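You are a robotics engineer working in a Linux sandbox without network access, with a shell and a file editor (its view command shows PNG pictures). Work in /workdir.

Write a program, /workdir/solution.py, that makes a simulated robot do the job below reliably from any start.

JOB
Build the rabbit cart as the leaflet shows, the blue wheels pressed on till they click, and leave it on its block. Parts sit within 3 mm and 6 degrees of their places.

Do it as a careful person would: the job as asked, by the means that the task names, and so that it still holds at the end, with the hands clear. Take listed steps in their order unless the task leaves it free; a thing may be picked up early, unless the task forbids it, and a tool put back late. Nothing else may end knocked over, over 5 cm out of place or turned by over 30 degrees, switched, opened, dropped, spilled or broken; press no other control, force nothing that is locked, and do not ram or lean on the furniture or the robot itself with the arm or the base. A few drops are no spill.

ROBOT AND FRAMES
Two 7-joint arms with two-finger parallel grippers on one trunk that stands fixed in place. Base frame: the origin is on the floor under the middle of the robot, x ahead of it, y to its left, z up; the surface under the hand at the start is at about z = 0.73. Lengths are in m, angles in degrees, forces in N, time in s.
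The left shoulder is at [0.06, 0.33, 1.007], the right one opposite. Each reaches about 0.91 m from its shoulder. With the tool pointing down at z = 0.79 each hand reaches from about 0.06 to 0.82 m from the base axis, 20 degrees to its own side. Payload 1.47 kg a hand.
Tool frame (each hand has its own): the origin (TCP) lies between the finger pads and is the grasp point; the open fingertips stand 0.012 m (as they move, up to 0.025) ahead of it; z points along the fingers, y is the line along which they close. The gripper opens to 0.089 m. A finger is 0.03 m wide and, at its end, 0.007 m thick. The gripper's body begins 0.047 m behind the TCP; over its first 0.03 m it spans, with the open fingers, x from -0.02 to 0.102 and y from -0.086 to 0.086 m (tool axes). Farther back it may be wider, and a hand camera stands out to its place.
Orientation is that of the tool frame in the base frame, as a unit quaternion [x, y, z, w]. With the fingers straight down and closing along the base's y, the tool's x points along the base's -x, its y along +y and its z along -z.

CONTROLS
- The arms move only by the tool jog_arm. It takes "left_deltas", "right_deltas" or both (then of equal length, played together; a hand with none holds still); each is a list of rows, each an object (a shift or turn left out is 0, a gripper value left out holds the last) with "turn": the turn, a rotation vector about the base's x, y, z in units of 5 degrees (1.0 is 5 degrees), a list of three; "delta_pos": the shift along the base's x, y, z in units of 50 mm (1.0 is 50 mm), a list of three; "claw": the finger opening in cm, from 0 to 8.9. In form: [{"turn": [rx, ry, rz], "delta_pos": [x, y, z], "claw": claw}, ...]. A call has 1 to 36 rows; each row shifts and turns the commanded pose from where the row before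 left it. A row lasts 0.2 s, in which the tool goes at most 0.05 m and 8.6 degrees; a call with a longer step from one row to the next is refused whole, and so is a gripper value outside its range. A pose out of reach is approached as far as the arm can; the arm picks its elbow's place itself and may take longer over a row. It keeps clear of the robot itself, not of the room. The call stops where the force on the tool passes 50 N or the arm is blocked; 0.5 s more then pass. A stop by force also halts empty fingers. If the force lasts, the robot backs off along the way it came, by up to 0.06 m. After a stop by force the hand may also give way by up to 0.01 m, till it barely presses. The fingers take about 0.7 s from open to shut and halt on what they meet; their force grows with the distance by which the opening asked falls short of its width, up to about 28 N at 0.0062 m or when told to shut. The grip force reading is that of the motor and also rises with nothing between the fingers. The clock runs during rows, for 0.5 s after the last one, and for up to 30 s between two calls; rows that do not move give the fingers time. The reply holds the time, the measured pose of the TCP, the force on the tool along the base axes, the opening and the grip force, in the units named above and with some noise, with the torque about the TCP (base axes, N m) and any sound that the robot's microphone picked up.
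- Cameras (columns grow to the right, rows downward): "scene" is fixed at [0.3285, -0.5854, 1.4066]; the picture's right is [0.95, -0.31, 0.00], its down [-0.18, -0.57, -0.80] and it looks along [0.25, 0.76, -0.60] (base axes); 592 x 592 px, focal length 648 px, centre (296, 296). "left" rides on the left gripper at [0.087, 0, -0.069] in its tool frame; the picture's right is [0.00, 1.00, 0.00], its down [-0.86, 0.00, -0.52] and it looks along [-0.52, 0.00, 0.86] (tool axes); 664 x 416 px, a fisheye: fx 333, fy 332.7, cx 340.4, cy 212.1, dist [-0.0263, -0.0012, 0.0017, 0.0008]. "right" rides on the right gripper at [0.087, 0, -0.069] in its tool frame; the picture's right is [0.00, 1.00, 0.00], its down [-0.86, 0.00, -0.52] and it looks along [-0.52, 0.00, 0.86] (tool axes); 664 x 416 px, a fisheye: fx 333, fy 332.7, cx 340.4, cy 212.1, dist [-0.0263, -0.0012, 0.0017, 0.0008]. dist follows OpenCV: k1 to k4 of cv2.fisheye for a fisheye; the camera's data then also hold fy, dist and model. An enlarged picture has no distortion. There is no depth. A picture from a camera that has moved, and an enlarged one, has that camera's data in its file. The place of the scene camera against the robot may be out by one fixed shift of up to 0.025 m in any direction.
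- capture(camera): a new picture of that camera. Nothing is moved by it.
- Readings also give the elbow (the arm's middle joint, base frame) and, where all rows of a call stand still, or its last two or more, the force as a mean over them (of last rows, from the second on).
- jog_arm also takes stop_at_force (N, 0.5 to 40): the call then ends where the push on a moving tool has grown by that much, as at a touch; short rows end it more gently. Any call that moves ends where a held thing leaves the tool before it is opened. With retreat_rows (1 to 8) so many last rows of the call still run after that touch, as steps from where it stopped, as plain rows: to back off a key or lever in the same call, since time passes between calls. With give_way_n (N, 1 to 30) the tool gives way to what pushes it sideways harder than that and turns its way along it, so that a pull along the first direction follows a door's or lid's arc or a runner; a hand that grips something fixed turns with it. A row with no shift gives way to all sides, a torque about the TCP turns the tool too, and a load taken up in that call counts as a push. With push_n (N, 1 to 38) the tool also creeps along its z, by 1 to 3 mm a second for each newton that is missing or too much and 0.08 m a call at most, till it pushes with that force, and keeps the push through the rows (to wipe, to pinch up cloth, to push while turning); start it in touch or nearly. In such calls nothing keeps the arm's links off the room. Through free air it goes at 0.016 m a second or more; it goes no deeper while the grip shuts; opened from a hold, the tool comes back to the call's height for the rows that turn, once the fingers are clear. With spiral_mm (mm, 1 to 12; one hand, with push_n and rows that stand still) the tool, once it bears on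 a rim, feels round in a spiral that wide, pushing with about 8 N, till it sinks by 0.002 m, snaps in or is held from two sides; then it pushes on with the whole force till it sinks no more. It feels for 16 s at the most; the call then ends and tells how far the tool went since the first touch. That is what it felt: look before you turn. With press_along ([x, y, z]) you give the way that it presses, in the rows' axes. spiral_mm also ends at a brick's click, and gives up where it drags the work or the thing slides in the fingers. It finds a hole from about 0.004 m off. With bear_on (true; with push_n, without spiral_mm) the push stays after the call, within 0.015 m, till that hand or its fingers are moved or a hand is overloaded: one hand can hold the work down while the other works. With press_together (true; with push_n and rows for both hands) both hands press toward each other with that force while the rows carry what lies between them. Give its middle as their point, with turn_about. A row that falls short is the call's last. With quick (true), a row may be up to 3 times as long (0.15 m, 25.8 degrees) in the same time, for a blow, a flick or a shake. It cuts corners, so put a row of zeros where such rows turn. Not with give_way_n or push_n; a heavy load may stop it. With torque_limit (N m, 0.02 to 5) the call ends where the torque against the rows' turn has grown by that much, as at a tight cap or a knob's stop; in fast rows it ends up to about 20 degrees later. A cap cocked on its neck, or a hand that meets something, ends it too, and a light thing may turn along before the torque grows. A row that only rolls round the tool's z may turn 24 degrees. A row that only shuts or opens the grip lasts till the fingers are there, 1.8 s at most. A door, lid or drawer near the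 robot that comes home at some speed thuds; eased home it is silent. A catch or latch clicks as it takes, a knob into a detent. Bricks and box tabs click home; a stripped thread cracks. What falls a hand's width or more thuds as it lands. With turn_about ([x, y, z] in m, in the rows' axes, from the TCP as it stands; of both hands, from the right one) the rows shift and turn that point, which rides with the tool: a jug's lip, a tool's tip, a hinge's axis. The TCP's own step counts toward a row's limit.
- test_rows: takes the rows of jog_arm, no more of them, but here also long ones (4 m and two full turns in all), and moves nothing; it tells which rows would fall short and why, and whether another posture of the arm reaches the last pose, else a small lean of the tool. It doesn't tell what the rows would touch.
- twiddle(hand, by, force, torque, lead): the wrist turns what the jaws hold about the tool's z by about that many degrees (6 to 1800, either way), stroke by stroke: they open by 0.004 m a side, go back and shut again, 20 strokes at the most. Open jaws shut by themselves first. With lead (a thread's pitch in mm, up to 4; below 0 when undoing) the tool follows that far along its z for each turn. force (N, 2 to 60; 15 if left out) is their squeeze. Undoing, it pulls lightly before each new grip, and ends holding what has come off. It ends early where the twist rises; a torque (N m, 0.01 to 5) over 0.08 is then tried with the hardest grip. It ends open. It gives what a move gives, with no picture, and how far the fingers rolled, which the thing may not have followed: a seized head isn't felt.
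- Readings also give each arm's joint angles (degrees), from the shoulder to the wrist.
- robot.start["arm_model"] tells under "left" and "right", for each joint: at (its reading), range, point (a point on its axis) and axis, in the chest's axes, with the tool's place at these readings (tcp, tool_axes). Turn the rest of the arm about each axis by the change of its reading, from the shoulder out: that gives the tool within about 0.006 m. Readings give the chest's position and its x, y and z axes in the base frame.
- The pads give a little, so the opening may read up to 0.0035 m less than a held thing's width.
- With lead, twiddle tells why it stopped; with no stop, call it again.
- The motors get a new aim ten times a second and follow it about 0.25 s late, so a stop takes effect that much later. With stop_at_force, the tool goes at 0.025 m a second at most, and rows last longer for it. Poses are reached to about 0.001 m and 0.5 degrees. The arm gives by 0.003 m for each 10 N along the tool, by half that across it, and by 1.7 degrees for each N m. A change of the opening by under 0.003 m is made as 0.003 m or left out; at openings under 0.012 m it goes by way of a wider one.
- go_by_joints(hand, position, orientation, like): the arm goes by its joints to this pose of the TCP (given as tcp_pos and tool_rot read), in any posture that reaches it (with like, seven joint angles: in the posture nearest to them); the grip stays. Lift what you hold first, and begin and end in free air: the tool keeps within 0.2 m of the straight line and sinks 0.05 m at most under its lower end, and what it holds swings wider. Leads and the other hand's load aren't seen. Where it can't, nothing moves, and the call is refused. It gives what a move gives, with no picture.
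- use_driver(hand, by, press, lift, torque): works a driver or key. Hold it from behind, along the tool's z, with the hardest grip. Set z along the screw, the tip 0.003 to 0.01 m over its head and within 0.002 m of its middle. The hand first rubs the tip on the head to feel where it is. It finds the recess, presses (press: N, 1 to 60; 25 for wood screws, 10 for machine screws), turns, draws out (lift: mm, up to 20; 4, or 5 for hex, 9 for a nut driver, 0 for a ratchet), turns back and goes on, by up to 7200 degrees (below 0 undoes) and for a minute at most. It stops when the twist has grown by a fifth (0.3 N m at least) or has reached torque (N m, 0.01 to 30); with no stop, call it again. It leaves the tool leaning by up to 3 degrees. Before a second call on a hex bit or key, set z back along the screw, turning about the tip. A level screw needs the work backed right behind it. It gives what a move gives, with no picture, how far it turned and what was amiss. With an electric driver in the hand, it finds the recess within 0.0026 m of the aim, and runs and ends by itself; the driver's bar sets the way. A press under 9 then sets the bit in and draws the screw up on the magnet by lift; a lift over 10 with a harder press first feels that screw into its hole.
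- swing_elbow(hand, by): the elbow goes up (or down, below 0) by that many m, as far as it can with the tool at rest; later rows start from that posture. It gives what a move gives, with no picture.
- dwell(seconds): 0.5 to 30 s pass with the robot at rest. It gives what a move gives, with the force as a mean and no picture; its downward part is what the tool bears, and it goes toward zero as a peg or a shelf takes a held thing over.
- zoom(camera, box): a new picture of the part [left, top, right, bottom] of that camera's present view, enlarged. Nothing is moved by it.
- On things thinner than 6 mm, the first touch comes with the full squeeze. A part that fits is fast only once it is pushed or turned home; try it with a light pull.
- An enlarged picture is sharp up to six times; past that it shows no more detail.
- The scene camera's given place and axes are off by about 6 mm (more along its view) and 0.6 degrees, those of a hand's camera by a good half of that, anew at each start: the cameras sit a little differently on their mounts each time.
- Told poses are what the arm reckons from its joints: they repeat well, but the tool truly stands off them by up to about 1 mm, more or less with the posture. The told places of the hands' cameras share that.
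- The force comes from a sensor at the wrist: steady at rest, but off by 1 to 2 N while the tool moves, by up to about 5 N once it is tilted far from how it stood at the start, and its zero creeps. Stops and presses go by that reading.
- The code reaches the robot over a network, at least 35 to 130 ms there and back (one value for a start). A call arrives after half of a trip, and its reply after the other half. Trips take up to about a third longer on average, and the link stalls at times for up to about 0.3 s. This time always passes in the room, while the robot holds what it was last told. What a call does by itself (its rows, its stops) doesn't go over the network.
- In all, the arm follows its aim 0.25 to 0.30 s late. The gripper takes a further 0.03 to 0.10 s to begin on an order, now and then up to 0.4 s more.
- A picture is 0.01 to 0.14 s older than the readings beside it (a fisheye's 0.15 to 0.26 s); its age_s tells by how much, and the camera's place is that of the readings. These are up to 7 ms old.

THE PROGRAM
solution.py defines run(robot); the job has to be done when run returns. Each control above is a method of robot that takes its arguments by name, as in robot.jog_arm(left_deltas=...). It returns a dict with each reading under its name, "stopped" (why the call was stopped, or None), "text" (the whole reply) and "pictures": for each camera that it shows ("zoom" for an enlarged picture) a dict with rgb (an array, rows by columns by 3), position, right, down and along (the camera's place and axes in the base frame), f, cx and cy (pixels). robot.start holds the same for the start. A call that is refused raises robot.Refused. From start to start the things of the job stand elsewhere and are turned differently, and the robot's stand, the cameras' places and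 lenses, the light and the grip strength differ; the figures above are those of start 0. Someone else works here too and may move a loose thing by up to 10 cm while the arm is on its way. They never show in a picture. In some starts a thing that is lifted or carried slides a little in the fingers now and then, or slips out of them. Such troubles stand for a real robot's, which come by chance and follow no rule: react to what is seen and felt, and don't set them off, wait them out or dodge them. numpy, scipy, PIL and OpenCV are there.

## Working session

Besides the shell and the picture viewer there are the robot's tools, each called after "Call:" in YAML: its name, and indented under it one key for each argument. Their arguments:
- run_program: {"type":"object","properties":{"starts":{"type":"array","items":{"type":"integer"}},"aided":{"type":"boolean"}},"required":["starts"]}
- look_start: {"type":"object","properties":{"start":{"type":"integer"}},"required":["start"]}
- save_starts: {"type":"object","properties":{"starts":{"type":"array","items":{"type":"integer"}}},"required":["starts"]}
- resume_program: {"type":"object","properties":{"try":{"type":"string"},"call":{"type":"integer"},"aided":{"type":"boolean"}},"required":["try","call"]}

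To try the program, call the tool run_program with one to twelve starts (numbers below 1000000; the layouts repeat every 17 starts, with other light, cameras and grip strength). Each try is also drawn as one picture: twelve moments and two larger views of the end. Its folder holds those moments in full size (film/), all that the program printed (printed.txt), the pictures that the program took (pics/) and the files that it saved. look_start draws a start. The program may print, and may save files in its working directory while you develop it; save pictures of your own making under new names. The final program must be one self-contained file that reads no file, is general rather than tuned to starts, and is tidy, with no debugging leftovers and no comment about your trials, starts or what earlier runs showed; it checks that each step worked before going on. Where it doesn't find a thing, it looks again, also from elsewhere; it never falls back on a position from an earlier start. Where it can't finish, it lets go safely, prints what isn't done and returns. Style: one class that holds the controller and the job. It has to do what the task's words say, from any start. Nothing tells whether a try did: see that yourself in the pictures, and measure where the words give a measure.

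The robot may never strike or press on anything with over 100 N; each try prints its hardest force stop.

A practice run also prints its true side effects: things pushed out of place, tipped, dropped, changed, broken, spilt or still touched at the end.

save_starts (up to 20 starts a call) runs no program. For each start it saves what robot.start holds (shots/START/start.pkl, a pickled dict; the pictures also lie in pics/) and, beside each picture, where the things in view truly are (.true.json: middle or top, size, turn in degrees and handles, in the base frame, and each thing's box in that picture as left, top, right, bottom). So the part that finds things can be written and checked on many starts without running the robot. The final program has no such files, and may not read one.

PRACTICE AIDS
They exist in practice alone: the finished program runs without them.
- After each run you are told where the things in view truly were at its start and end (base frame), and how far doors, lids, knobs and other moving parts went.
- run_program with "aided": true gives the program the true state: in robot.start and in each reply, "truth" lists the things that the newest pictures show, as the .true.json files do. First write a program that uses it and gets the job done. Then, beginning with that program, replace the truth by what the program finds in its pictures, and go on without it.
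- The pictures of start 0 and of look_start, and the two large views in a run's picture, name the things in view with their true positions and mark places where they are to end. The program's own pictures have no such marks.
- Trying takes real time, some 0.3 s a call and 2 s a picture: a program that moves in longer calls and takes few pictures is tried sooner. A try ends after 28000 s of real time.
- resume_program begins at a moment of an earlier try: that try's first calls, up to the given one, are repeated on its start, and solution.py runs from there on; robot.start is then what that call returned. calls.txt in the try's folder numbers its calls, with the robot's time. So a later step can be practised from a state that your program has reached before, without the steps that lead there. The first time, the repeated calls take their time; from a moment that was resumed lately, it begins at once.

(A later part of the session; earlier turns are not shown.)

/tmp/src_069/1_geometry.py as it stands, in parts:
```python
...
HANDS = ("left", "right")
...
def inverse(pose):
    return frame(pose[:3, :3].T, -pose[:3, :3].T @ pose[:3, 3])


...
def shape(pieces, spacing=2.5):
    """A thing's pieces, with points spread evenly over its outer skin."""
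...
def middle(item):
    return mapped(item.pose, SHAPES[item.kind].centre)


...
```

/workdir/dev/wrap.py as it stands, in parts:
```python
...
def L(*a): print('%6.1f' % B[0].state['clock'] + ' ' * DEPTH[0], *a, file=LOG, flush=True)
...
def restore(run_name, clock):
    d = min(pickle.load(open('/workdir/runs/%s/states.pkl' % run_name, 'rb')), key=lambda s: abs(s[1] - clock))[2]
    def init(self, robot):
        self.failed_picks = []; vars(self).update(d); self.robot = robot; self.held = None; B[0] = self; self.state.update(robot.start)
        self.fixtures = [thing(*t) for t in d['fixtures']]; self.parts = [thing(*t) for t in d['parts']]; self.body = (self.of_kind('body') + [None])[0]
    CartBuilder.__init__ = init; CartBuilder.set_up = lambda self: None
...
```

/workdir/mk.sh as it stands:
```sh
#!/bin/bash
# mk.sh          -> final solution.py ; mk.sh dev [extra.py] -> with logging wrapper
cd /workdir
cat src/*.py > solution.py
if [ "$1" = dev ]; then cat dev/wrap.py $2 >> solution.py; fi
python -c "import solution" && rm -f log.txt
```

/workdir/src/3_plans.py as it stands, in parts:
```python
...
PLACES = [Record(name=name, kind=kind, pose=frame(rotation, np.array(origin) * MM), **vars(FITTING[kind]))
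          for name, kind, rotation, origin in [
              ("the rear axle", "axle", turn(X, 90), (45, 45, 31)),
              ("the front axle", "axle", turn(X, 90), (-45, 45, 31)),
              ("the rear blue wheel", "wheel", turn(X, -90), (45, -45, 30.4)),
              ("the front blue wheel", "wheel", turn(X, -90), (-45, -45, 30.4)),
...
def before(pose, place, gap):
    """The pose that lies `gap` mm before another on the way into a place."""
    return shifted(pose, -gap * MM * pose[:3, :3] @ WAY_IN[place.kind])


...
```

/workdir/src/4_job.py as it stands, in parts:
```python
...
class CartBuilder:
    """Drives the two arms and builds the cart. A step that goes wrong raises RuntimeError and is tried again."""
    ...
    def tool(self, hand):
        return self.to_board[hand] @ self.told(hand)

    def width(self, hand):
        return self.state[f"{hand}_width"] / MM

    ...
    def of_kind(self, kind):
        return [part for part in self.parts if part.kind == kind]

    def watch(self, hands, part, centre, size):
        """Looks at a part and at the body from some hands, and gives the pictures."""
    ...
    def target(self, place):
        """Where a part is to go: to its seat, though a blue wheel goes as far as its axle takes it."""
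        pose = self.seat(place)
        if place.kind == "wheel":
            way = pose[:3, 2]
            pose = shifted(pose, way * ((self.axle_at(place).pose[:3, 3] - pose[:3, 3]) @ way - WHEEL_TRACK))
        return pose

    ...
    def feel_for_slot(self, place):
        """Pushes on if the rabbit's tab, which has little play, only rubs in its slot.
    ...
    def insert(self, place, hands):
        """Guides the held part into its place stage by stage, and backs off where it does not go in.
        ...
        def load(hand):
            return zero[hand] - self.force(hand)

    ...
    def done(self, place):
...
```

Call:
run_program:
  starts: [245,243,246,249,250,251,242,244]

```text
start 245: the program ran to its end; ended at 459 s after 323 calls; force stops 0; side effects: none; picture: runs/071_start245/film.png
truly, at the start (base frame, m): red wheel axle middle [0.51, 0.155, 0.775], turned 90.0 degrees; wooden carrot middle [0.6, -0.29, 0.787], turned -90.0 degrees; red wheel axle middle [0.51, 0.01, 0.775], turned 90.0 degrees; wooden carrot middle [0.675, -0.29, 0.787], turned -90.0 degrees; rabbit driver middle [0.511, -0.245, 0.796], turned -90.0 degrees; blue wheel middle [0.51, -0.111, 0.775], turned -64.0 degrees; blue wheel middle [0.51, -0.176, 0.775], turned -64.0 degrees; cart body middle [0.66, -0.05, 0.798], turned -90.0 degrees; cart board middle [0.615, -0.05, 0.757], turned -90.0 degrees
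truly, at the end (base frame, m): red wheel axle middle [0.615, -0.049, 0.78], turned -178.0 degrees; wooden carrot middle [0.697, -0.065, 0.833], turned -91.0 degrees; red wheel axle middle [0.705, -0.049, 0.78], turned -174.0 degrees; wooden carrot middle [0.697, -0.036, 0.833], turned -90.0 degrees; rabbit driver middle [0.631, -0.05, 0.846], turned -91.0 degrees; blue wheel middle [0.705, -0.095, 0.78], turned -1.0 degrees; blue wheel middle [0.614, -0.095, 0.78], turned 179.0 degrees; cart body middle [0.66, -0.05, 0.798], turned -91.0 degrees; cart board middle [0.615, -0.05, 0.757], turned -90.0 degrees
The rabbit cart is built.
clock 459.1 cpu 79 wall 896 looks 79 MB 306

start 243: the program ran to its end; ended at 462 s after 326 calls; force stops 0; side effects: none; picture: runs/071_start243/film.png
truly, at the start (base frame, m): red wheel axle middle [0.51, 0.205, 0.775], turned 90.0 degrees; wooden carrot middle [0.6, -0.24, 0.787], turned -90.0 degrees; red wheel axle middle [0.51, 0.06, 0.775], turned 90.0 degrees; wooden carrot middle [0.675, -0.24, 0.787], turned -90.0 degrees; rabbit driver middle [0.511, -0.195, 0.796], turned -90.0 degrees; blue wheel middle [0.51, -0.061, 0.775], turned -64.0 degrees; blue wheel middle [0.51, -0.126, 0.775], turned -64.0 degrees; cart body middle [0.66, 0.0, 0.798], turned -90.0 degrees; cart board middle [0.615, 0.0, 0.757], turned -90.0 degrees
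truly, at the end (base frame, m): red wheel axle middle [0.615, 0.002, 0.78], turned -168.0 degrees; wooden carrot middle [0.698, -0.015, 0.833], turned -80.0 degrees; red wheel axle middle [0.705, 0.002, 0.78], turned -169.0 degrees; wooden carrot middle [0.698, 0.015, 0.833], turned -100.0 degrees; rabbit driver middle [0.631, 0.0, 0.846], turned -90.0 degrees; blue wheel middle [0.705, -0.044, 0.78], turned 178.0 degrees; blue wheel middle [0.616, -0.044, 0.78], turned 1.0 degrees; cart body middle [0.66, 0.0, 0.798], turned -90.0 degrees; cart board middle [0.615, 0.0, 0.757], turned -90.0 degrees
The rabbit cart is built.
clock 462.4 cpu 80 wall 899 looks 80 MB 309

start 246: the program ran to its end; ended at 497 s after 339 calls; force stops 0; side effects: none; picture: runs/071_start246/film.png
truly, at the start (base frame, m): red wheel axle middle [0.41, 0.155, 0.775], turned 90.0 degrees; wooden carrot middle [0.5, -0.29, 0.787], turned -90.0 degrees; red wheel axle middle [0.41, 0.01, 0.775], turned 90.0 degrees; wooden carrot middle [0.575, -0.29, 0.787], turned -90.0 degrees; rabbit driver middle [0.411, -0.245, 0.796], turned -90.0 degrees; blue wheel middle [0.41, -0.111, 0.775], turned -64.0 degrees; blue wheel middle [0.41, -0.176, 0.775], turned -64.0 degrees; cart body middle [0.56, -0.05, 0.798], turned -90.0 degrees; cart board middle [0.515, -0.05, 0.757], turned -90.0 degrees
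truly, at the end (base frame, m): red wheel axle middle [0.515, -0.049, 0.78], turned -179.0 degrees; wooden carrot middle [0.598, -0.065, 0.833], turned -90.0 degrees; red wheel axle middle [0.605, -0.049, 0.78], turned -179.0 degrees; wooden carrot middle [0.597, -0.035, 0.833], turned -100.0 degrees; rabbit driver middle [0.531, -0.05, 0.846], turned -90.0 degrees; blue wheel middle [0.605, -0.095, 0.78], turned 0.0 degrees; blue wheel middle [0.514, -0.095, 0.78], turned 179.0 degrees; cart body middle [0.56, -0.05, 0.798], turned -90.0 degrees; cart board middle [0.515, -0.05, 0.757], turned -90.0 degrees
The rabbit cart is built.
clock 497.0 cpu 86 wall 951 looks 86 MB 303

start 249: the program ran to its end; ended at 620 s after 419 calls; force stops 0; side effects: none; picture: runs/071_start249/film.png
truly, at the start (base frame, m): red wheel axle middle [0.41, 0.155, 0.775], turned 90.0 degrees; wooden carrot middle [0.5, -0.29, 0.787], turned -90.0 degrees; red wheel axle middle [0.41, 0.01, 0.775], turned 90.0 degrees; wooden carrot middle [0.575, -0.29, 0.787], turned -90.0 degrees; rabbit driver middle [0.411, -0.245, 0.796], turned -90.0 degrees; blue wheel middle [0.41, -0.111, 0.775], turned -64.0 degrees; blue wheel middle [0.41, -0.176, 0.775], turned -64.0 degrees; cart body middle [0.56, -0.05, 0.798], turned -90.0 degrees; cart board middle [0.515, -0.05, 0.757], turned -90.0 degrees
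truly, at the end (base frame, m): red wheel axle middle [0.516, -0.047, 0.78], turned -168.0 degrees; wooden carrot middle [0.599, -0.065, 0.833], turned 87.0 degrees; red wheel axle middle [0.606, -0.049, 0.78], turned -172.0 degrees; wooden carrot middle [0.599, -0.035, 0.833], turned -129.0 degrees; rabbit driver middle [0.532, -0.05, 0.846], turned -90.0 degrees; blue wheel middle [0.606, -0.095, 0.78], turned 0.0 degrees; blue wheel middle [0.515, -0.093, 0.78], turned 0.0 degrees; cart body middle [0.561, -0.05, 0.798], turned -90.0 degrees; cart board middle [0.515, -0.05, 0.757], turned -90.0 degrees
Mishap: the carrot slipped out of the fingers.
Mishap: the carrot slipped out of the fingers.
The rabbit cart is built.
clock 619.9 cpu 99 wall 1066 looks 99 MB 379

start 250: the program ran to its end; ended at 499 s after 336 calls; force stops 0; side effects: none; picture: runs/071_start250/film.png
truly, at the start (base frame, m): red wheel axle middle [0.51, 0.255, 0.775], turned 90.0 degrees; wooden carrot middle [0.6, -0.19, 0.787], turned -90.0 degrees; red wheel axle middle [0.51, 0.11, 0.775], turned 90.0 degrees; wooden carrot middle [0.675, -0.19, 0.787], turned -90.0 degrees; rabbit driver middle [0.511, -0.145, 0.796], turned -90.0 degrees; blue wheel middle [0.51, -0.011, 0.775], turned -64.0 degrees; blue wheel middle [0.51, -0.076, 0.775], turned -64.0 degrees; cart body middle [0.66, 0.05, 0.798], turned -90.0 degrees; cart board middle [0.615, 0.05, 0.757], turned -90.0 degrees
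truly, at the end (base frame, m): red wheel axle middle [0.614, 0.052, 0.78], turned -174.0 degrees; wooden carrot middle [0.696, 0.035, 0.833], turned -90.0 degrees; red wheel axle middle [0.704, 0.05, 0.78], turned 178.0 degrees; wooden carrot middle [0.696, 0.064, 0.833], turned -90.0 degrees; rabbit driver middle [0.63, 0.05, 0.846], turned -91.0 degrees; blue wheel middle [0.704, 0.004, 0.78], turned 180.0 degrees; blue wheel middle [0.614, 0.006, 0.78], turned 0.0 degrees; cart body middle [0.658, 0.05, 0.798], turned -91.0 degrees; cart board middle [0.615, 0.05, 0.757], turned -90.0 degrees; cart leaflet middle [0.926, 0.131, 0.863], turned -97.0 degrees
The rabbit cart is built.
clock 498.8 cpu 81 wall 966 looks 80 MB 304

start 251: the program ran to its end; ended at 514 s after 340 calls; force stops 0; side effects: none; picture: runs/071_start251/film.png
truly, at the start (base frame, m): red wheel axle middle [0.46, 0.205, 0.775], turned 90.0 degrees; wooden carrot middle [0.55, -0.24, 0.787], turned -90.0 degrees; red wheel axle middle [0.46, 0.06, 0.775], turned 90.0 degrees; wooden carrot middle [0.625, -0.24, 0.787], turned -90.0 degrees; rabbit driver middle [0.461, -0.195, 0.796], turned -90.0 degrees; blue wheel middle [0.46, -0.061, 0.775], turned -64.0 degrees; blue wheel middle [0.46, -0.126, 0.775], turned -64.0 degrees; cart body middle [0.61, 0.0, 0.798], turned -90.0 degrees; cart board middle [0.565, 0.0, 0.757], turned -90.0 degrees
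truly, at the end (base frame, m): red wheel axle middle [0.566, 0.003, 0.78], turned -173.0 degrees; wooden carrot middle [0.65, -0.017, 0.833], turned -86.0 degrees; red wheel axle middle [0.657, 0.001, 0.78], turned -177.0 degrees; wooden carrot middle [0.649, 0.015, 0.833], turned -91.0 degrees; rabbit driver middle [0.582, 0.001, 0.846], turned -91.0 degrees; blue wheel middle [0.656, -0.045, 0.78], turned 1.0 degrees; blue wheel middle [0.566, -0.043, 0.78], turned 0.0 degrees; cart body middle [0.611, 0.0, 0.798], turned -91.0 degrees; cart board middle [0.565, 0.0, 0.757], turned -90.0 degrees
The rabbit cart is built.
clock 513.7 cpu 77 wall 931 looks 82 MB 314

start 242: the program ran to its end; ended at 538 s after 373 calls; force stops 0; side effects: none; picture: runs/071_start242/film.png
truly, at the start (base frame, m): red wheel axle middle [0.56, 0.255, 0.775], turned 90.0 degrees; wooden carrot middle [0.65, -0.19, 0.787], turned -90.0 degrees; red wheel axle middle [0.56, 0.11, 0.775], turned 90.0 degrees; wooden carrot middle [0.725, -0.19, 0.787], turned -90.0 degrees; rabbit driver middle [0.561, -0.145, 0.796], turned -90.0 degrees; blue wheel middle [0.56, -0.011, 0.775], turned -64.0 degrees; blue wheel middle [0.56, -0.076, 0.775], turned -64.0 degrees; cart body middle [0.71, 0.05, 0.798], turned -90.0 degrees; cart board middle [0.665, 0.05, 0.757], turned -90.0 degrees
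truly, at the end (base frame, m): red wheel axle middle [0.665, 0.051, 0.78], turned -171.0 degrees; wooden carrot middle [0.748, 0.036, 0.833], turned -80.0 degrees; red wheel axle middle [0.755, 0.052, 0.78], turned -172.0 degrees; wooden carrot middle [0.747, 0.067, 0.833], turned -105.0 degrees; rabbit driver middle [0.681, 0.05, 0.846], turned -89.0 degrees; blue wheel middle [0.756, 0.006, 0.78], turned 1.0 degrees; blue wheel middle [0.665, 0.005, 0.78], turned -179.0 degrees; cart body middle [0.71, 0.05, 0.798], turned -89.0 degrees; cart board middle [0.665, 0.05, 0.757], turned -90.0 degrees
The rabbit cart is built.
clock 537.5 cpu 83 wall 995 looks 97 MB 310

start 244: the program ran to its end; ended at 549 s after 392 calls; force stops 0; side effects: none; picture: runs/071_start244/film.png
truly, at the start (base frame, m): red wheel axle middle [0.61, 0.205, 0.775], turned 90.0 degrees; wooden carrot middle [0.7, -0.24, 0.787], turned -90.0 degrees; red wheel axle middle [0.61, 0.06, 0.775], turned 90.0 degrees; wooden carrot middle [0.775, -0.24, 0.787], turned -90.0 degrees; rabbit driver middle [0.611, -0.195, 0.796], turned -90.0 degrees; blue wheel middle [0.61, -0.061, 0.775], turned -64.0 degrees; blue wheel middle [0.61, -0.126, 0.775], turned -64.0 degrees
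truly, at the end (base frame, m): red wheel axle middle [0.714, 0.002, 0.78], turned -162.0 degrees; wooden carrot middle [0.797, -0.014, 0.833], turned -80.0 degrees; red wheel axle middle [0.804, 0.002, 0.78], turned 0.0 degrees; wooden carrot middle [0.797, 0.016, 0.833], turned 119.0 degrees; rabbit driver middle [0.73, 0.0, 0.846], turned -89.0 degrees; blue wheel middle [0.804, -0.044, 0.78], turned 0.0 degrees; blue wheel middle [0.714, -0.044, 0.78], turned 0.0 degrees; cart body middle [0.759, 0.001, 0.798], turned -90.0 degrees; cart board middle [0.715, 0.0, 0.757], turned -90.0 degrees
Mishap: the carrot slipped out of the fingers.
The rabbit cart is built.
clock 549.0 cpu 90 wall 971 looks 94 MB 352
```

```bash
cd /workdir; for s in 245 243 246 249 250 251 242 244; do echo "== $s"; awk '/fit_part the rabbit/{p=1} p' runs/071_start$s/log.txt | grep -E "BIAS|feel_for_slot|=watch_entry|=line_up|let_go|!!|fit_part" | sed -E "s/ grip .*//; s/ +/ /g" | cut -c1-110 | awk '/fit_part the first carrot/{exit} {print}' | tail -7; done
```

```text
== 245
 340.1 =watch_entry {'gap': 66.64, 'miss': 0.44, 'angle': 0.43}
 340.1 BIAS the rabbit [ 0.3 -1.1 0. ]
 345.6 =watch_entry {'gap': 23.64, 'miss': 1.06, 'angle': 0.33}
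 345.6 =line_up 24 {'gap': 23.64, 'miss': 1.06, 'angle': 0.33} 0.9s
 347.8 feel_for_slot the rabbit
 354.4 =watch_entry {'gap': 0.14, 'miss': 0.15, 'angle': 0.84}
 354.4 let_go
== 243
 339.8 BIAS the rabbit [0.6 1.7 0. ]
 346.4 =watch_entry {'gap': 23.87, 'miss': 1.26, 'angle': 0.84}
 348.6 =watch_entry {'gap': 23.76, 'miss': 1.8, 'angle': 0.14}
 348.6 =line_up 24 {'gap': 23.76, 'miss': 1.8, 'angle': 0.14} 1.9s
 350.8 feel_for_slot the rabbit
 356.9 =watch_entry {'gap': 0.01, 'miss': 0.56, 'angle': 0.76}
 356.9 let_go
== 246
 357.2 =watch_entry {'gap': 65.77, 'miss': 0.13, 'angle': 0.63}
 357.2 BIAS the rabbit [ 0.8 -1.2 0. ]
 365.5 =watch_entry {'gap': 23.48, 'miss': 1.66, 'angle': 0.51}
 365.5 =line_up 24 {'gap': 23.48, 'miss': 1.66, 'angle': 0.51} 0.9s
 367.8 feel_for_slot the rabbit
 375.0 =watch_entry {'gap': 0.2, 'miss': 0.08, 'angle': 1.13}
 375.0 let_go
== 249
 354.7 =watch_entry {'gap': 52.64, 'miss': 1.6, 'angle': 0.96}
 354.7 BIAS the rabbit [0. 2. 0.]
 370.6 =watch_entry {'gap': 24.55, 'miss': 1.73, 'angle': 0.21}
 370.6 =line_up 24 {'gap': 24.55, 'miss': 1.73, 'angle': 0.21} 1.0s
 373.2 feel_for_slot the rabbit
 381.3 =watch_entry {'gap': -0.15, 'miss': 0.59, 'angle': 0.46}
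 381.3 let_go
== 250
 361.6 =watch_entry {'gap': 66.89, 'miss': 0.33, 'angle': 0.88}
 361.6 BIAS the rabbit [ 0.2 -1.2 0. ]
 367.3 =watch_entry {'gap': 23.78, 'miss': 1.09, 'angle': 0.82}
 367.3 =line_up 24 {'gap': 23.78, 'miss': 1.09, 'angle': 0.82} 0.9s
 369.8 feel_for_slot the rabbit
 381.1 =watch_entry {'gap': -0.13, 'miss': 0.54, 'angle': 1.78}
 381.1 let_go
== 251
 377.0 =watch_entry {'gap': 66.28, 'miss': 0.5, 'angle': 0.58}
 377.0 BIAS the rabbit [-0.6 1.5 0. ]
 383.0 =watch_entry {'gap': 23.42, 'miss': 1.43, 'angle': 0.28}
 383.0 =line_up 24 {'gap': 23.42, 'miss': 1.43, 'angle': 0.28} 1.0s
 385.6 feel_for_slot the rabbit
 394.3 =watch_entry {'gap': -0.06, 'miss': 0.24, 'angle': 0.89}
 394.3 let_go
== 242
 367.4 =watch_entry {'gap': 66.21, 'miss': 0.96, 'angle': 0.55}
 367.4 BIAS the rabbit [ 0.3 -1.9 0. ]
 376.5 =watch_entry {'gap': 25.16, 'miss': 1.91, 'angle': 0.77}
 376.5 =line_up 24 {'gap': 25.16, 'miss': 1.91, 'angle': 0.77} 1.1s
 378.9 feel_for_slot the rabbit
 388.2 =watch_entry {'gap': -0.1, 'miss': 0.42, 'angle': 0.98}
 388.2 let_go
== 244
 360.3 =watch_entry {'gap': 65.18, 'miss': 0.63, 'angle': 0.48}
 360.3 BIAS the rabbit [-0.8 1.1 0. ]
 365.1 =watch_entry {'gap': 24.75, 'miss': 1.21, 'angle': 0.36}
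 365.1 =line_up 24 {'gap': 24.75, 'miss': 1.21, 'angle': 0.36} 1.2s
 367.8 feel_for_slot the rabbit
 373.9 =watch_entry {'gap': -0.19, 'miss': 0.33, 'angle': 1.0}
 373.9 let_go
```

```bash
cd /workdir; python - <<'E'
import pickle
print([(s[0], round(s[1],1)) for s in pickle.load(open('runs/071_start245/states.pkl','rb'))])
E
cat > dev/x4.py <<'E'
_c = [s[1] for s in pickle.load(open('/workdir/runs/071_start245/states.pkl', 'rb')) if s[0] == 'fit_part'][2]
restore('071_start245', _c)
def wedge(self):
    place = PLACES[5]; part = self.of_kind('rabbit')[0]
    part.pose = before(self.target(place), place, 20)
    self.held = Record(hand='right', part=part, grip=inverse(self.tool('right')) @ part.pose, width=self.width('right'), axes=self.tool('right')[:3, :3], aim=None)
    self.feel_for_slot(place)
    self.insert(place, HANDS)
    self.watch(HANDS, part, middle(part), 0.2)
    L('DONE', self.done(place), self.done(PLACES[4]))
CartBuilder.set_up = wedge
E
./mk.sh dev dev/x4.py
```

```text
[('survey', 35.8), ('fit_part', 50.1), ('fit_part', 117.0), ('mount_wheel', 157.3), ('mount_wheel', 237.9), ('fit_part', 312.6), ('fit_part', 358.8), ('fit_part', 398.0), ('survey', 445.1)]
```

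Call:
resume_program:
  try: "069_start245"
  call: 253

```text
start 245: the program ran to its end; ended at 505 s after 100 calls; force stops 0; side effects: none; picture: runs/072_start245/film.png
truly, at the start (base frame, m): red wheel axle middle [0.51, 0.155, 0.775], turned 90.0 degrees; wooden carrot middle [0.6, -0.29, 0.787], turned -90.0 degrees; red wheel axle middle [0.51, 0.01, 0.775], turned 90.0 degrees; wooden carrot middle [0.675, -0.29, 0.787], turned -90.0 degrees; rabbit driver middle [0.511, -0.245, 0.796], turned -90.0 degrees; blue wheel middle [0.51, -0.111, 0.775], turned -64.0 degrees; blue wheel middle [0.51, -0.176, 0.775], turned -64.0 degrees; cart body middle [0.66, -0.05, 0.798], turned -90.0 degrees; cart board middle [0.615, -0.05, 0.757], turned -90.0 degrees
truly, at the end (base frame, m): red wheel axle middle [0.615, -0.049, 0.78], turned -174.0 degrees; wooden carrot middle [0.698, -0.065, 0.833], turned -80.0 degrees; red wheel axle middle [0.705, -0.048, 0.78], turned -177.0 degrees; wooden carrot middle [0.698, -0.034, 0.833], turned -100.0 degrees; rabbit driver middle [0.631, -0.05, 0.846], turned -89.0 degrees; blue wheel middle [0.706, -0.094, 0.78], turned 4.0 degrees; blue wheel middle [0.616, -0.095, 0.78], turned -179.0 degrees; cart body middle [0.66, -0.05, 0.798], turned -89.0 degrees; cart board middle [0.615, -0.05, 0.757], turned -90.0 degrees
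The rabbit cart is built.
clock 505.3 cpu 20 wall 200 looks 32 MB 255
```

```bash
cd /workdir; head -32 runs/072_start245/log.txt | cut -c1-170; ./mk.sh; rm -rf /tmp/src_073; cp -r src /tmp/src_073; md5sum solution.py; diff solution.py /tmp/solution_066.py; grep -c "development wrapper" solution.py
```

```text
 366.6 feel_for_slot the rabbit
 373.4  stopped: stopped in row 2 (right hand): it sank and bears again, or is held from two sides; the com
 373.4 insert the rabbit ('left', 'right')
 373.4   look#0 left f587 located [-0.5  0.5 -0.1]
 373.4   look#1 right f315 located [-0.4  1.1  0.3]
 373.4   fit body agree 0.79/1112 d [-0.3 -1.  -0.2] [-0.6 -0.1  1.2]
 373.4   fit rabbit agree 0.42/251 d [-1.5 -0.1 -0.4] [ 0.2  0.8 -0.3]
 373.4   fit rabbit agree 0.75/225 d [-1.1 -1.5 -1.2] [-0.3  0.2  0.8]
 373.4  =watch_entry {'gap': 2.48, 'miss': 1.34, 'angle': 1.63} grip [-18.   -1.   58.7] [ 20.    1.1 -53.7] body [44.6 -0.4 -0.3] z[-0.   0.4 57.3] x[57.3  1.   0. ] 1.3
 376.1  =feel True e [ 0.3 -0.3  1.7] [ 0.1 -0.2 -0.1] F [-0.6  0.4  1.6]  0.0s
 376.1   look#2 left f589 located [ 0.  -0.1 -0. ]
 376.1   look#3 right f319 located [-0.   0.  -0.1]
 376.1   fit body agree 0.86/1133 d [0.7 0.5 0.1] [ 0.3 -0.  -0.1]
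 376.1   fit rabbit agree 0.84/230 d [ 0.8 -0.1  1. ] [-0.4  0.   0.4]
 376.1  =watch_entry {'gap': 2.54, 'miss': 0.62, 'angle': 1.84} grip [-16.9  -0.8  58.1] [ 20.    0.7 -53.7] body [45.3  0.1 -0.2] z[-0.1  0.1 57.3] x[57.3  0.9  0.1] 1.3
 376.1  let_go
 378.6   =claw right 13.7 14.0 0.0s
 380.8 look#4 left f584 located [0.  0.1 0. ]
 380.8 look#5 right f521 located [ 0.2 -0.1  0.2]
 380.8 fit body agree 0.81/1136 d [-0.1  0.2  0.1] [ 0.   0.1 -0. ]
 380.8 fit rabbit agree 0.83/635 d [-0.3 -0.2 -2.5] [1.5 1.2 0.8]
 380.8 DONE True True
 380.8 make_safe
 380.8  park left
 385.0   =travel left [-50. 330. 180.](h-90 l-50,-0) e [-0.4  0.   0.2] [-0.1 -0.1 -0. ] F [-0.8 -0.6  1.9]  0.0s
 387.1   =claw left 14 14.0 0.0s
 387.1  park right
 392.5   =travel right [ -50. -330.  180.](h90 l50,-0) e [ 0.4 -0.5 -0.3] [ 0.  -0.1 -0.2] F [-0.6 -0.4  0.1]  0.1s
 395.2  look#6 left f316 located [-0.1 -0.1  0.1]
 397.7  look#7 left f316 located [-0.1 -1.6  0.3]
 397.7  park left
 400.3   =travel left [-50. 330. 180.](h-90 l-50,-0) e [-0.8 -0.1 -0.6] [-0.3 -0.1 -0.1] F [-0.8 -0.5  2. ]  0.0s
4e1f50a5cb12e9fd966dcfa497e9c753  solution.py
633,634c633
<          "carrot": [((0, -9, 44), (0, 9, 44), 14, PADS, 0), ((0, -6, 68), (0, 6, 68), 12, PADS, 3),
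<                     ((0, -8, 14), (0, 8, 14), 12, PADS, 4)],
---
>          "carrot": [((0, -9, 44), (0, 9, 44), 14, PADS, 0), ((0, -6, 68), (0, 6, 68), 12, PADS, 3)],
643,645c642,644
< # Gaps are mm before the place: a part begins to enter at `entry`, is looked at again at each of `stages`, may fall
< # short of one by `slack`, and sinks home by its own weight from `drop`. `play` is how well its tip must be lined up
< # along x, y and z, and `sag` how far it can slide down in the fingers and still be held (all in mm).
---
> # Gaps are mm before the place: a part begins to enter at `entry`, is looked at again at each of `stages`, and may
> # fall short of one by `slack`. `play` is how well its tip must be lined up along x, y and z, and `sag` how far it
> # can slide down in the fingers and still be held (all in mm).
647c646
<     "axle": Record(hands=["left"], style=(-90, 40), entry=86.5, stages=(104, 92, 80, 22, 3), slack=3, drop=0,
---
>     "axle": Record(hands=["left"], style=(-90, 40), entry=86.5, stages=(104, 92, 80, 22, 3), slack=3,
649c648
<     "wheel": Record(hands=["right"], style=(-90, 40), entry=10, stages=(28, 15, 1), slack=2.5, drop=0,
---
>     "wheel": Record(hands=["right"], style=(-90, 40), entry=10, stages=(28, 15, 1), slack=2.5,
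651c650
<     "rabbit": Record(hands=HANDS, style=(0, 20), entry=20, stages=(52, 24, 0), slack=2, drop=16,
---
>     "rabbit": Record(hands=HANDS, style=(0, 20), entry=20, stages=(52, 24, 0), slack=2,
653c652
<     "carrot": Record(hands=HANDS, style=(-60, 30), entry=24, stages=(40, 28, 2), slack=6, drop=16,
---
>     "carrot": Record(hands=HANDS, style=(-60, 30), entry=24, stages=(40, 28, 2), slack=6,
1364c1363
<         self.feel(hand, shifted(self.tool_for(pose), 0.01 * Z), 5)
---
>         self.move(hand, shifted(self.tool_for(pose), 0.01 * Z))
1439,1442c1438
<         """Guides the held part into its place stage by stage, and backs off where it does not go in.
< 
<         A part that stands deep in the deck is never drawn back, as it may be wedged and lift the cart with it.
<         """
---
>         """Guides the held part into its place stage by stage, and backs off where it does not go in."""
1461,1462c1457
<             if offset_from(part, pose).gap > place.drop:
<                 self.line_up(place, hands, stages[stage], pose[:3, :2] @ sideways * 1.5 * place.play * MM)
---
>             self.line_up(place, hands, stages[stage], pose[:3, :2] @ sideways * 1.5 * place.play * MM)
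1468c1463
<             if offset_from(part, self.target(place)).gap < max(stages[stage + 1] + place.slack, place.drop):
---
>             if offset_from(part, self.target(place)).gap < stages[stage + 1] + place.slack:
0
```

Call:
run_program:
  starts: [252,253,254,255,256,257,258,259,260,261,262,263]

```text
start 252: the program ran to its end; ended at 476 s after 329 calls; force stops 0; side effects: none; picture: runs/073_start252/film.png
truly, at the start (base frame, m): red wheel axle middle [0.46, 0.155, 0.775], turned 90.0 degrees; wooden carrot middle [0.55, -0.29, 0.787], turned -90.0 degrees; red wheel axle middle [0.46, 0.01, 0.775], turned 90.0 degrees; wooden carrot middle [0.625, -0.29, 0.787], turned -90.0 degrees; rabbit driver middle [0.461, -0.245, 0.796], turned -90.0 degrees; blue wheel middle [0.46, -0.111, 0.775], turned -64.0 degrees; blue wheel middle [0.46, -0.176, 0.775], turned -64.0 degrees; cart body middle [0.61, -0.05, 0.798], turned -90.0 degrees; cart board middle [0.565, -0.05, 0.757], turned -90.0 degrees
truly, at the end (base frame, m): red wheel axle middle [0.564, -0.048, 0.78], turned -167.0 degrees; wooden carrot middle [0.648, -0.064, 0.833], turned -80.0 degrees; red wheel axle middle [0.656, -0.048, 0.78], turned -171.0 degrees; wooden carrot middle [0.648, -0.034, 0.833], turned -100.0 degrees; rabbit driver middle [0.581, -0.05, 0.846], turned -89.0 degrees; blue wheel middle [0.656, -0.094, 0.78], turned 1.0 degrees; blue wheel middle [0.565, -0.094, 0.78], turned 0.0 degrees; cart body middle [0.61, -0.05, 0.798], turned -89.0 degrees; cart board middle [0.565, -0.05, 0.757], turned -90.0 degrees
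The rabbit cart is built.

start 253: the program ran to its end; ended at 479 s after 333 calls; force stops 0; side effects: none; picture: runs/073_start253/film.png
truly, at the start (base frame, m): red wheel axle middle [0.41, 0.205, 0.775], turned 90.0 degrees; wooden carrot middle [0.5, -0.24, 0.787], turned -90.0 degrees; red wheel axle middle [0.41, 0.06, 0.775], turned 90.0 degrees; wooden carrot middle [0.575, -0.24, 0.787], turned -90.0 degrees; rabbit driver middle [0.411, -0.195, 0.796], turned -90.0 degrees; blue wheel middle [0.41, -0.061, 0.775], turned -64.0 degrees; blue wheel middle [0.41, -0.126, 0.775], turned -64.0 degrees; cart body middle [0.56, 0.0, 0.798], turned -90.0 degrees; cart board middle [0.515, 0.0, 0.757], turned -90.0 degrees
truly, at the end (base frame, m): red wheel axle middle [0.515, 0.003, 0.78], turned -163.0 degrees; wooden carrot middle [0.597, -0.015, 0.833], turned -90.0 degrees; red wheel axle middle [0.605, 0.002, 0.78], turned -165.0 degrees; wooden carrot middle [0.597, 0.015, 0.833], turned -90.0 degrees; rabbit driver middle [0.531, 0.0, 0.846], turned -90.0 degrees; blue wheel middle [0.605, -0.044, 0.78], turned -180.0 degrees; blue wheel middle [0.515, -0.043, 0.78], turned 0.0 degrees; cart body middle [0.56, 0.0, 0.798], turned -90.0 degrees; cart board middle [0.515, 0.0, 0.757], turned -90.0 degrees
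The rabbit cart is built.

start 254: the program ran to its end; ended at 492 s after 347 calls; force stops 0; side effects: none; picture: runs/073_start254/film.png
truly, at the start (base frame, m): red wheel axle middle [0.46, 0.255, 0.775], turned 90.0 degrees; wooden carrot middle [0.55, -0.19, 0.787], turned -90.0 degrees; red wheel axle middle [0.46, 0.11, 0.775], turned 90.0 degrees; wooden carrot middle [0.625, -0.19, 0.787], turned -90.0 degrees; rabbit driver middle [0.461, -0.145, 0.796], turned -90.0 degrees; blue wheel middle [0.46, -0.011, 0.775], turned -64.0 degrees; blue wheel middle [0.46, -0.076, 0.775], turned -64.0 degrees; cart body middle [0.61, 0.05, 0.798], turned -90.0 degrees; cart board middle [0.565, 0.05, 0.757], turned -90.0 degrees
truly, at the end (base frame, m): red wheel axle middle [0.565, 0.051, 0.78], turned -177.0 degrees; wooden carrot middle [0.648, 0.036, 0.833], turned -90.0 degrees; red wheel axle middle [0.654, 0.052, 0.78], turned -177.0 degrees; wooden carrot middle [0.648, 0.066, 0.833], turned -90.0 degrees; rabbit driver middle [0.58, 0.05, 0.846], turned -90.0 degrees; blue wheel middle [0.654, 0.006, 0.78], turned 0.0 degrees; blue wheel middle [0.565, 0.005, 0.78], turned 180.0 degrees; cart body middle [0.609, 0.051, 0.798], turned -90.0 degrees; cart board middle [0.565, 0.05, 0.757], turned -90.0 degrees
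The rabbit cart is built.

start 255: the program ran to its end; ended at 482 s after 332 calls; force stops 0; side effects: none; picture: runs/073_start255/film.png
truly, at the start (base frame, m): red wheel axle middle [0.51, 0.255, 0.775], turned 90.0 degrees; wooden carrot middle [0.6, -0.19, 0.787], turned -90.0 degrees; red wheel axle middle [0.51, 0.11, 0.775], turned 90.0 degrees; wooden carrot middle [0.675, -0.19, 0.787], turned -90.0 degrees; rabbit driver middle [0.511, -0.145, 0.796], turned -90.0 degrees; blue wheel middle [0.51, -0.011, 0.775], turned -64.0 degrees; blue wheel middle [0.51, -0.076, 0.775], turned -64.0 degrees; cart body middle [0.66, 0.05, 0.798], turned -90.0 degrees; cart board middle [0.615, 0.05, 0.757], turned -90.0 degrees
truly, at the end (base frame, m): red wheel axle middle [0.614, 0.05, 0.78], turned 174.0 degrees; wooden carrot middle [0.697, 0.034, 0.833], turned -90.0 degrees; red wheel axle middle [0.703, 0.052, 0.78], turned -165.0 degrees; wooden carrot middle [0.697, 0.065, 0.833], turned -90.0 degrees; rabbit driver middle [0.629, 0.05, 0.846], turned -90.0 degrees; blue wheel middle [0.703, 0.006, 0.78], turned 179.0 degrees; blue wheel middle [0.614, 0.004, 0.78], turned 180.0 degrees; cart body middle [0.659, 0.05, 0.798], turned -90.0 degrees; cart board middle [0.615, 0.05, 0.757], turned -90.0 degrees
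The rabbit cart is built.

start 256: the program ran to its end; ended at 558 s after 361 calls; force stops 0; side effects: none; picture: runs/073_start256/film.png
truly, at the start (base frame, m): red wheel axle middle [0.51, 0.105, 0.775], turned 90.0 degrees; wooden carrot middle [0.6, -0.34, 0.787], turned -90.0 degrees; red wheel axle middle [0.51, -0.04, 0.775], turned 90.0 degrees; wooden carrot middle [0.675, -0.34, 0.787], turned -90.0 degrees; rabbit driver middle [0.511, -0.295, 0.796], turned -90.0 degrees; blue wheel middle [0.51, -0.161, 0.775], turned -64.0 degrees; blue wheel middle [0.51, -0.226, 0.775], turned -64.0 degrees; cart body middle [0.66, -0.1, 0.798], turned -90.0 degrees; cart board middle [0.615, -0.1, 0.757], turned -90.0 degrees
truly, at the end (base frame, m): red wheel axle middle [0.615, -0.098, 0.78], turned -177.0 degrees; wooden carrot middle [0.699, -0.114, 0.833], turned -90.0 degrees; red wheel axle middle [0.706, -0.099, 0.78], turned 178.0 degrees; wooden carrot middle [0.699, -0.085, 0.833], turned -91.0 degrees; rabbit driver middle [0.632, -0.099, 0.846], turned -90.0 degrees; blue wheel middle [0.705, -0.145, 0.78], turned 0.0 degrees; blue wheel middle [0.615, -0.144, 0.78], turned 180.0 degrees; cart body middle [0.66, -0.1, 0.798], turned -90.0 degrees; cart board middle [0.615, -0.1, 0.757], turned -90.0 degrees
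The rabbit cart is built.

start 257: the program ran to its end; ended at 502 s after 357 calls; force stops 0; side effects: none; picture: runs/073_start257/film.png
truly, at the start (base frame, m): red wheel axle middle [0.61, 0.205, 0.775], turned 90.0 degrees; wooden carrot middle [0.7, -0.24, 0.787], turned -90.0 degrees; red wheel axle middle [0.61, 0.06, 0.775], turned 90.0 degrees; wooden carrot middle [0.775, -0.24, 0.787], turned -90.0 degrees; rabbit driver middle [0.611, -0.195, 0.796], turned -90.0 degrees; blue wheel middle [0.61, -0.061, 0.775], turned -64.0 degrees; blue wheel middle [0.61, -0.126, 0.775], turned -64.0 degrees
truly, at the end (base frame, m): red wheel axle middle [0.714, 0.001, 0.78], turned 178.0 degrees; wooden carrot middle [0.797, -0.014, 0.833], turned -79.0 degrees; red wheel axle middle [0.804, 0.001, 0.78], turned 1.0 degrees; wooden carrot middle [0.797, 0.016, 0.833], turned -110.0 degrees; rabbit driver middle [0.73, 0.001, 0.846], turned -89.0 degrees; blue wheel middle [0.804, -0.045, 0.78], turned 1.0 degrees; blue wheel middle [0.714, -0.045, 0.78], turned 0.0 degrees; cart body middle [0.759, 0.001, 0.798], turned -90.0 degrees; cart board middle [0.715, 0.0, 0.757], turned -90.0 degrees
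The rabbit cart is built.

start 258: the program ran to its end; ended at 495 s after 326 calls; force stops 0; side effects: none; picture: runs/073_start258/film.png
truly, at the start (base frame, m): red wheel axle middle [0.56, 0.255, 0.775], turned 90.0 degrees; wooden carrot middle [0.65, -0.19, 0.787], turned -90.0 degrees; red wheel axle middle [0.56, 0.11, 0.775], turned 90.0 degrees; wooden carrot middle [0.725, -0.19, 0.787], turned -90.0 degrees; rabbit driver middle [0.561, -0.145, 0.796], turned -90.0 degrees; blue wheel middle [0.56, -0.011, 0.775], turned -64.0 degrees; blue wheel middle [0.56, -0.076, 0.775], turned -64.0 degrees; cart body middle [0.71, 0.05, 0.798], turned -90.0 degrees; cart board middle [0.665, 0.05, 0.757], turned -90.0 degrees
truly, at the end (base frame, m): red wheel axle middle [0.664, 0.052, 0.78], turned -171.0 degrees; wooden carrot middle [0.748, 0.035, 0.833], turned -90.0 degrees; red wheel axle middle [0.755, 0.051, 0.78], turned -172.0 degrees; wooden carrot middle [0.747, 0.065, 0.833], turned -90.0 degrees; rabbit driver middle [0.68, 0.051, 0.846], turned -91.0 degrees; blue wheel middle [0.754, 0.005, 0.78], turned -1.0 degrees; blue wheel middle [0.663, 0.006, 0.78], turned -1.0 degrees; cart body middle [0.71, 0.05, 0.798], turned -91.0 degrees; cart board middle [0.665, 0.05, 0.757], turned -90.0 degrees
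The rabbit cart is built.

start 259: the program ran to its end; ended at 495 s after 341 calls; force stops 0; side effects: none; picture: runs/073_start259/film.png
truly, at the start (base frame, m): red wheel axle middle [0.56, 0.255, 0.775], turned 90.0 degrees; wooden carrot middle [0.65, -0.19, 0.787], turned -90.0 degrees; red wheel axle middle [0.56, 0.11, 0.775], turned 90.0 degrees; wooden carrot middle [0.725, -0.19, 0.787], turned -90.0 degrees; rabbit driver middle [0.561, -0.145, 0.796], turned -90.0 degrees; blue wheel middle [0.56, -0.011, 0.775], turned -64.0 degrees; blue wheel middle [0.56, -0.076, 0.775], turned -64.0 degrees; cart body middle [0.71, 0.05, 0.798], turned -90.0 degrees; cart board middle [0.665, 0.05, 0.757], turned -90.0 degrees
truly, at the end (base frame, m): red wheel axle middle [0.665, 0.051, 0.78], turned -177.0 degrees; wooden carrot middle [0.748, 0.065, 0.833], turned -90.0 degrees; red wheel axle middle [0.755, 0.051, 0.78], turned -174.0 degrees; wooden carrot middle [0.748, 0.035, 0.833], turned -80.0 degrees; rabbit driver middle [0.681, 0.05, 0.846], turned -91.0 degrees; blue wheel middle [0.755, 0.005, 0.78], turned 0.0 degrees; blue wheel middle [0.665, 0.005, 0.78], turned 180.0 degrees; cart body middle [0.71, 0.05, 0.798], turned -90.0 degrees; cart board middle [0.665, 0.05, 0.757], turned -90.0 degrees
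The rabbit cart is built.

start 260: the program ran to its end; ended at 486 s after 326 calls; force stops 0; side effects: none; picture: runs/073_start260/film.png
truly, at the start (base frame, m): red wheel axle middle [0.51, 0.205, 0.775], turned 90.0 degrees; wooden carrot middle [0.6, -0.24, 0.787], turned -90.0 degrees; red wheel axle middle [0.51, 0.06, 0.775], turned 90.0 degrees; wooden carrot middle [0.675, -0.24, 0.787], turned -90.0 degrees; rabbit driver middle [0.511, -0.195, 0.796], turned -90.0 degrees; blue wheel middle [0.51, -0.061, 0.775], turned -64.0 degrees; blue wheel middle [0.51, -0.126, 0.775], turned -64.0 degrees; cart body middle [0.66, 0.0, 0.798], turned -90.0 degrees; cart board middle [0.615, 0.0, 0.757], turned -90.0 degrees
truly, at the end (base frame, m): red wheel axle middle [0.616, 0.001, 0.78], turned -177.0 degrees; wooden carrot middle [0.699, -0.014, 0.833], turned -90.0 degrees; red wheel axle middle [0.706, 0.003, 0.78], turned -171.0 degrees; wooden carrot middle [0.699, 0.015, 0.833], turned -90.0 degrees; rabbit driver middle [0.632, 0.001, 0.846], turned -90.0 degrees; blue wheel middle [0.706, -0.043, 0.78], turned 0.0 degrees; blue wheel middle [0.616, -0.045, 0.78], turned 0.0 degrees; cart body middle [0.661, 0.001, 0.798], turned -90.0 degrees; cart board middle [0.615, 0.0, 0.757], turned -90.0 degrees
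The rabbit cart is built.

start 261: the program ran to its end; ended at 504 s after 350 calls; force stops 0; side effects: none; picture: runs/073_start261/film.png
truly, at the start (base frame, m): red wheel axle middle [0.61, 0.205, 0.775], turned 90.0 degrees; wooden carrot middle [0.7, -0.24, 0.787], turned -90.0 degrees; red wheel axle middle [0.61, 0.06, 0.775], turned 90.0 degrees; wooden carrot middle [0.775, -0.24, 0.787], turned -90.0 degrees; rabbit driver middle [0.611, -0.195, 0.796], turned -90.0 degrees; blue wheel middle [0.61, -0.061, 0.775], turned -64.0 degrees; blue wheel middle [0.61, -0.126, 0.775], turned -64.0 degrees
truly, at the end (base frame, m): red wheel axle middle [0.714, 0.002, 0.78], turned -159.0 degrees; wooden carrot middle [0.797, -0.015, 0.833], turned -80.0 degrees; red wheel axle middle [0.804, 0.002, 0.78], turned 1.0 degrees; wooden carrot middle [0.797, 0.016, 0.833], turned -110.0 degrees; rabbit driver middle [0.73, 0.001, 0.846], turned -89.0 degrees; blue wheel middle [0.805, -0.044, 0.78], turned 1.0 degrees; blue wheel middle [0.714, -0.044, 0.78], turned 0.0 degrees; cart body middle [0.759, 0.001, 0.798], turned -90.0 degrees; cart board middle [0.715, 0.0, 0.757], turned -90.0 degrees
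The rabbit cart is built.

start 262: the program ran to its end; ended at 503 s after 355 calls; force stops 0; side effects: none; picture: runs/073_start262/film.png
truly, at the start (base frame, m): red wheel axle middle [0.51, 0.155, 0.775], turned 90.0 degrees; wooden carrot middle [0.6, -0.29, 0.787], turned -90.0 degrees; red wheel axle middle [0.51, 0.01, 0.775], turned 90.0 degrees; wooden carrot middle [0.675, -0.29, 0.787], turned -90.0 degrees; rabbit driver middle [0.511, -0.245, 0.796], turned -90.0 degrees; blue wheel middle [0.51, -0.111, 0.775], turned -64.0 degrees; blue wheel middle [0.51, -0.176, 0.775], turned -64.0 degrees; cart body middle [0.66, -0.05, 0.798], turned -90.0 degrees
truly, at the end (base frame, m): red wheel axle middle [0.615, -0.049, 0.78], turned -165.0 degrees; wooden carrot middle [0.697, -0.035, 0.833], turned -100.0 degrees; red wheel axle middle [0.704, -0.048, 0.78], turned -173.0 degrees; wooden carrot middle [0.698, -0.064, 0.833], turned -80.0 degrees; rabbit driver middle [0.631, -0.051, 0.846], turned -90.0 degrees; blue wheel middle [0.705, -0.094, 0.78], turned -179.0 degrees; blue wheel middle [0.615, -0.095, 0.78], turned 168.0 degrees; cart body middle [0.66, -0.05, 0.798], turned -89.0 degrees; cart board middle [0.615, -0.05, 0.757], turned -90.0 degrees
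The rabbit cart is built.

start 263: the program ran to its end; ended at 509 s after 342 calls; force stops 0; side effects: none; picture: runs/073_start263/film.png
truly, at the start (base frame, m): red wheel axle middle [0.41, 0.155, 0.775], turned 90.0 degrees; wooden carrot middle [0.5, -0.29, 0.787], turned -90.0 degrees; red wheel axle middle [0.41, 0.01, 0.775], turned 90.0 degrees; wooden carrot middle [0.575, -0.29, 0.787], turned -90.0 degrees; rabbit driver middle [0.411, -0.245, 0.796], turned -90.0 degrees; blue wheel middle [0.41, -0.111, 0.775], turned -64.0 degrees; blue wheel middle [0.41, -0.176, 0.775], turned -64.0 degrees; cart body middle [0.56, -0.05, 0.798], turned -90.0 degrees; cart board middle [0.515, -0.05, 0.757], turned -90.0 degrees
truly, at the end (base frame, m): red wheel axle middle [0.515, -0.049, 0.78], turned -177.0 degrees; wooden carrot middle [0.599, -0.065, 0.833], turned -90.0 degrees; red wheel axle middle [0.606, -0.048, 0.78], turned -170.0 degrees; wooden carrot middle [0.598, -0.035, 0.833], turned -100.0 degrees; rabbit driver middle [0.531, -0.05, 0.846], turned -90.0 degrees; blue wheel middle [0.606, -0.094, 0.78], turned 0.0 degrees; blue wheel middle [0.515, -0.095, 0.78], turned 179.0 degrees; cart body middle [0.56, -0.05, 0.798], turned -90.0 degrees; cart board middle [0.515, -0.05, 0.757], turned -90.0 degrees
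The rabbit cart is built.
```

```bash
cd /workdir
python - <<'E'
import cv2,glob,numpy as np
ims=[]
for s in range(252,264):
    fs=sorted(glob.glob('runs/073_start%d/pics/*_zoom.png'%s))
    im=cv2.imread(fs[-1]); h,w=im.shape[:2]
    im=cv2.resize(im[:int(h*.62), int(w*.2):int(w*.85)],(400,380)); cv2.putText(im,str(s),(5,25),0,0.8,(0,255,255),2); ims.append(im)
cv2.imwrite('/tmp/ends073.png',np.vstack([np.hstack(ims[i:i+4]) for i in range(0,12,4)]))
E
```

```text
(no output)
```

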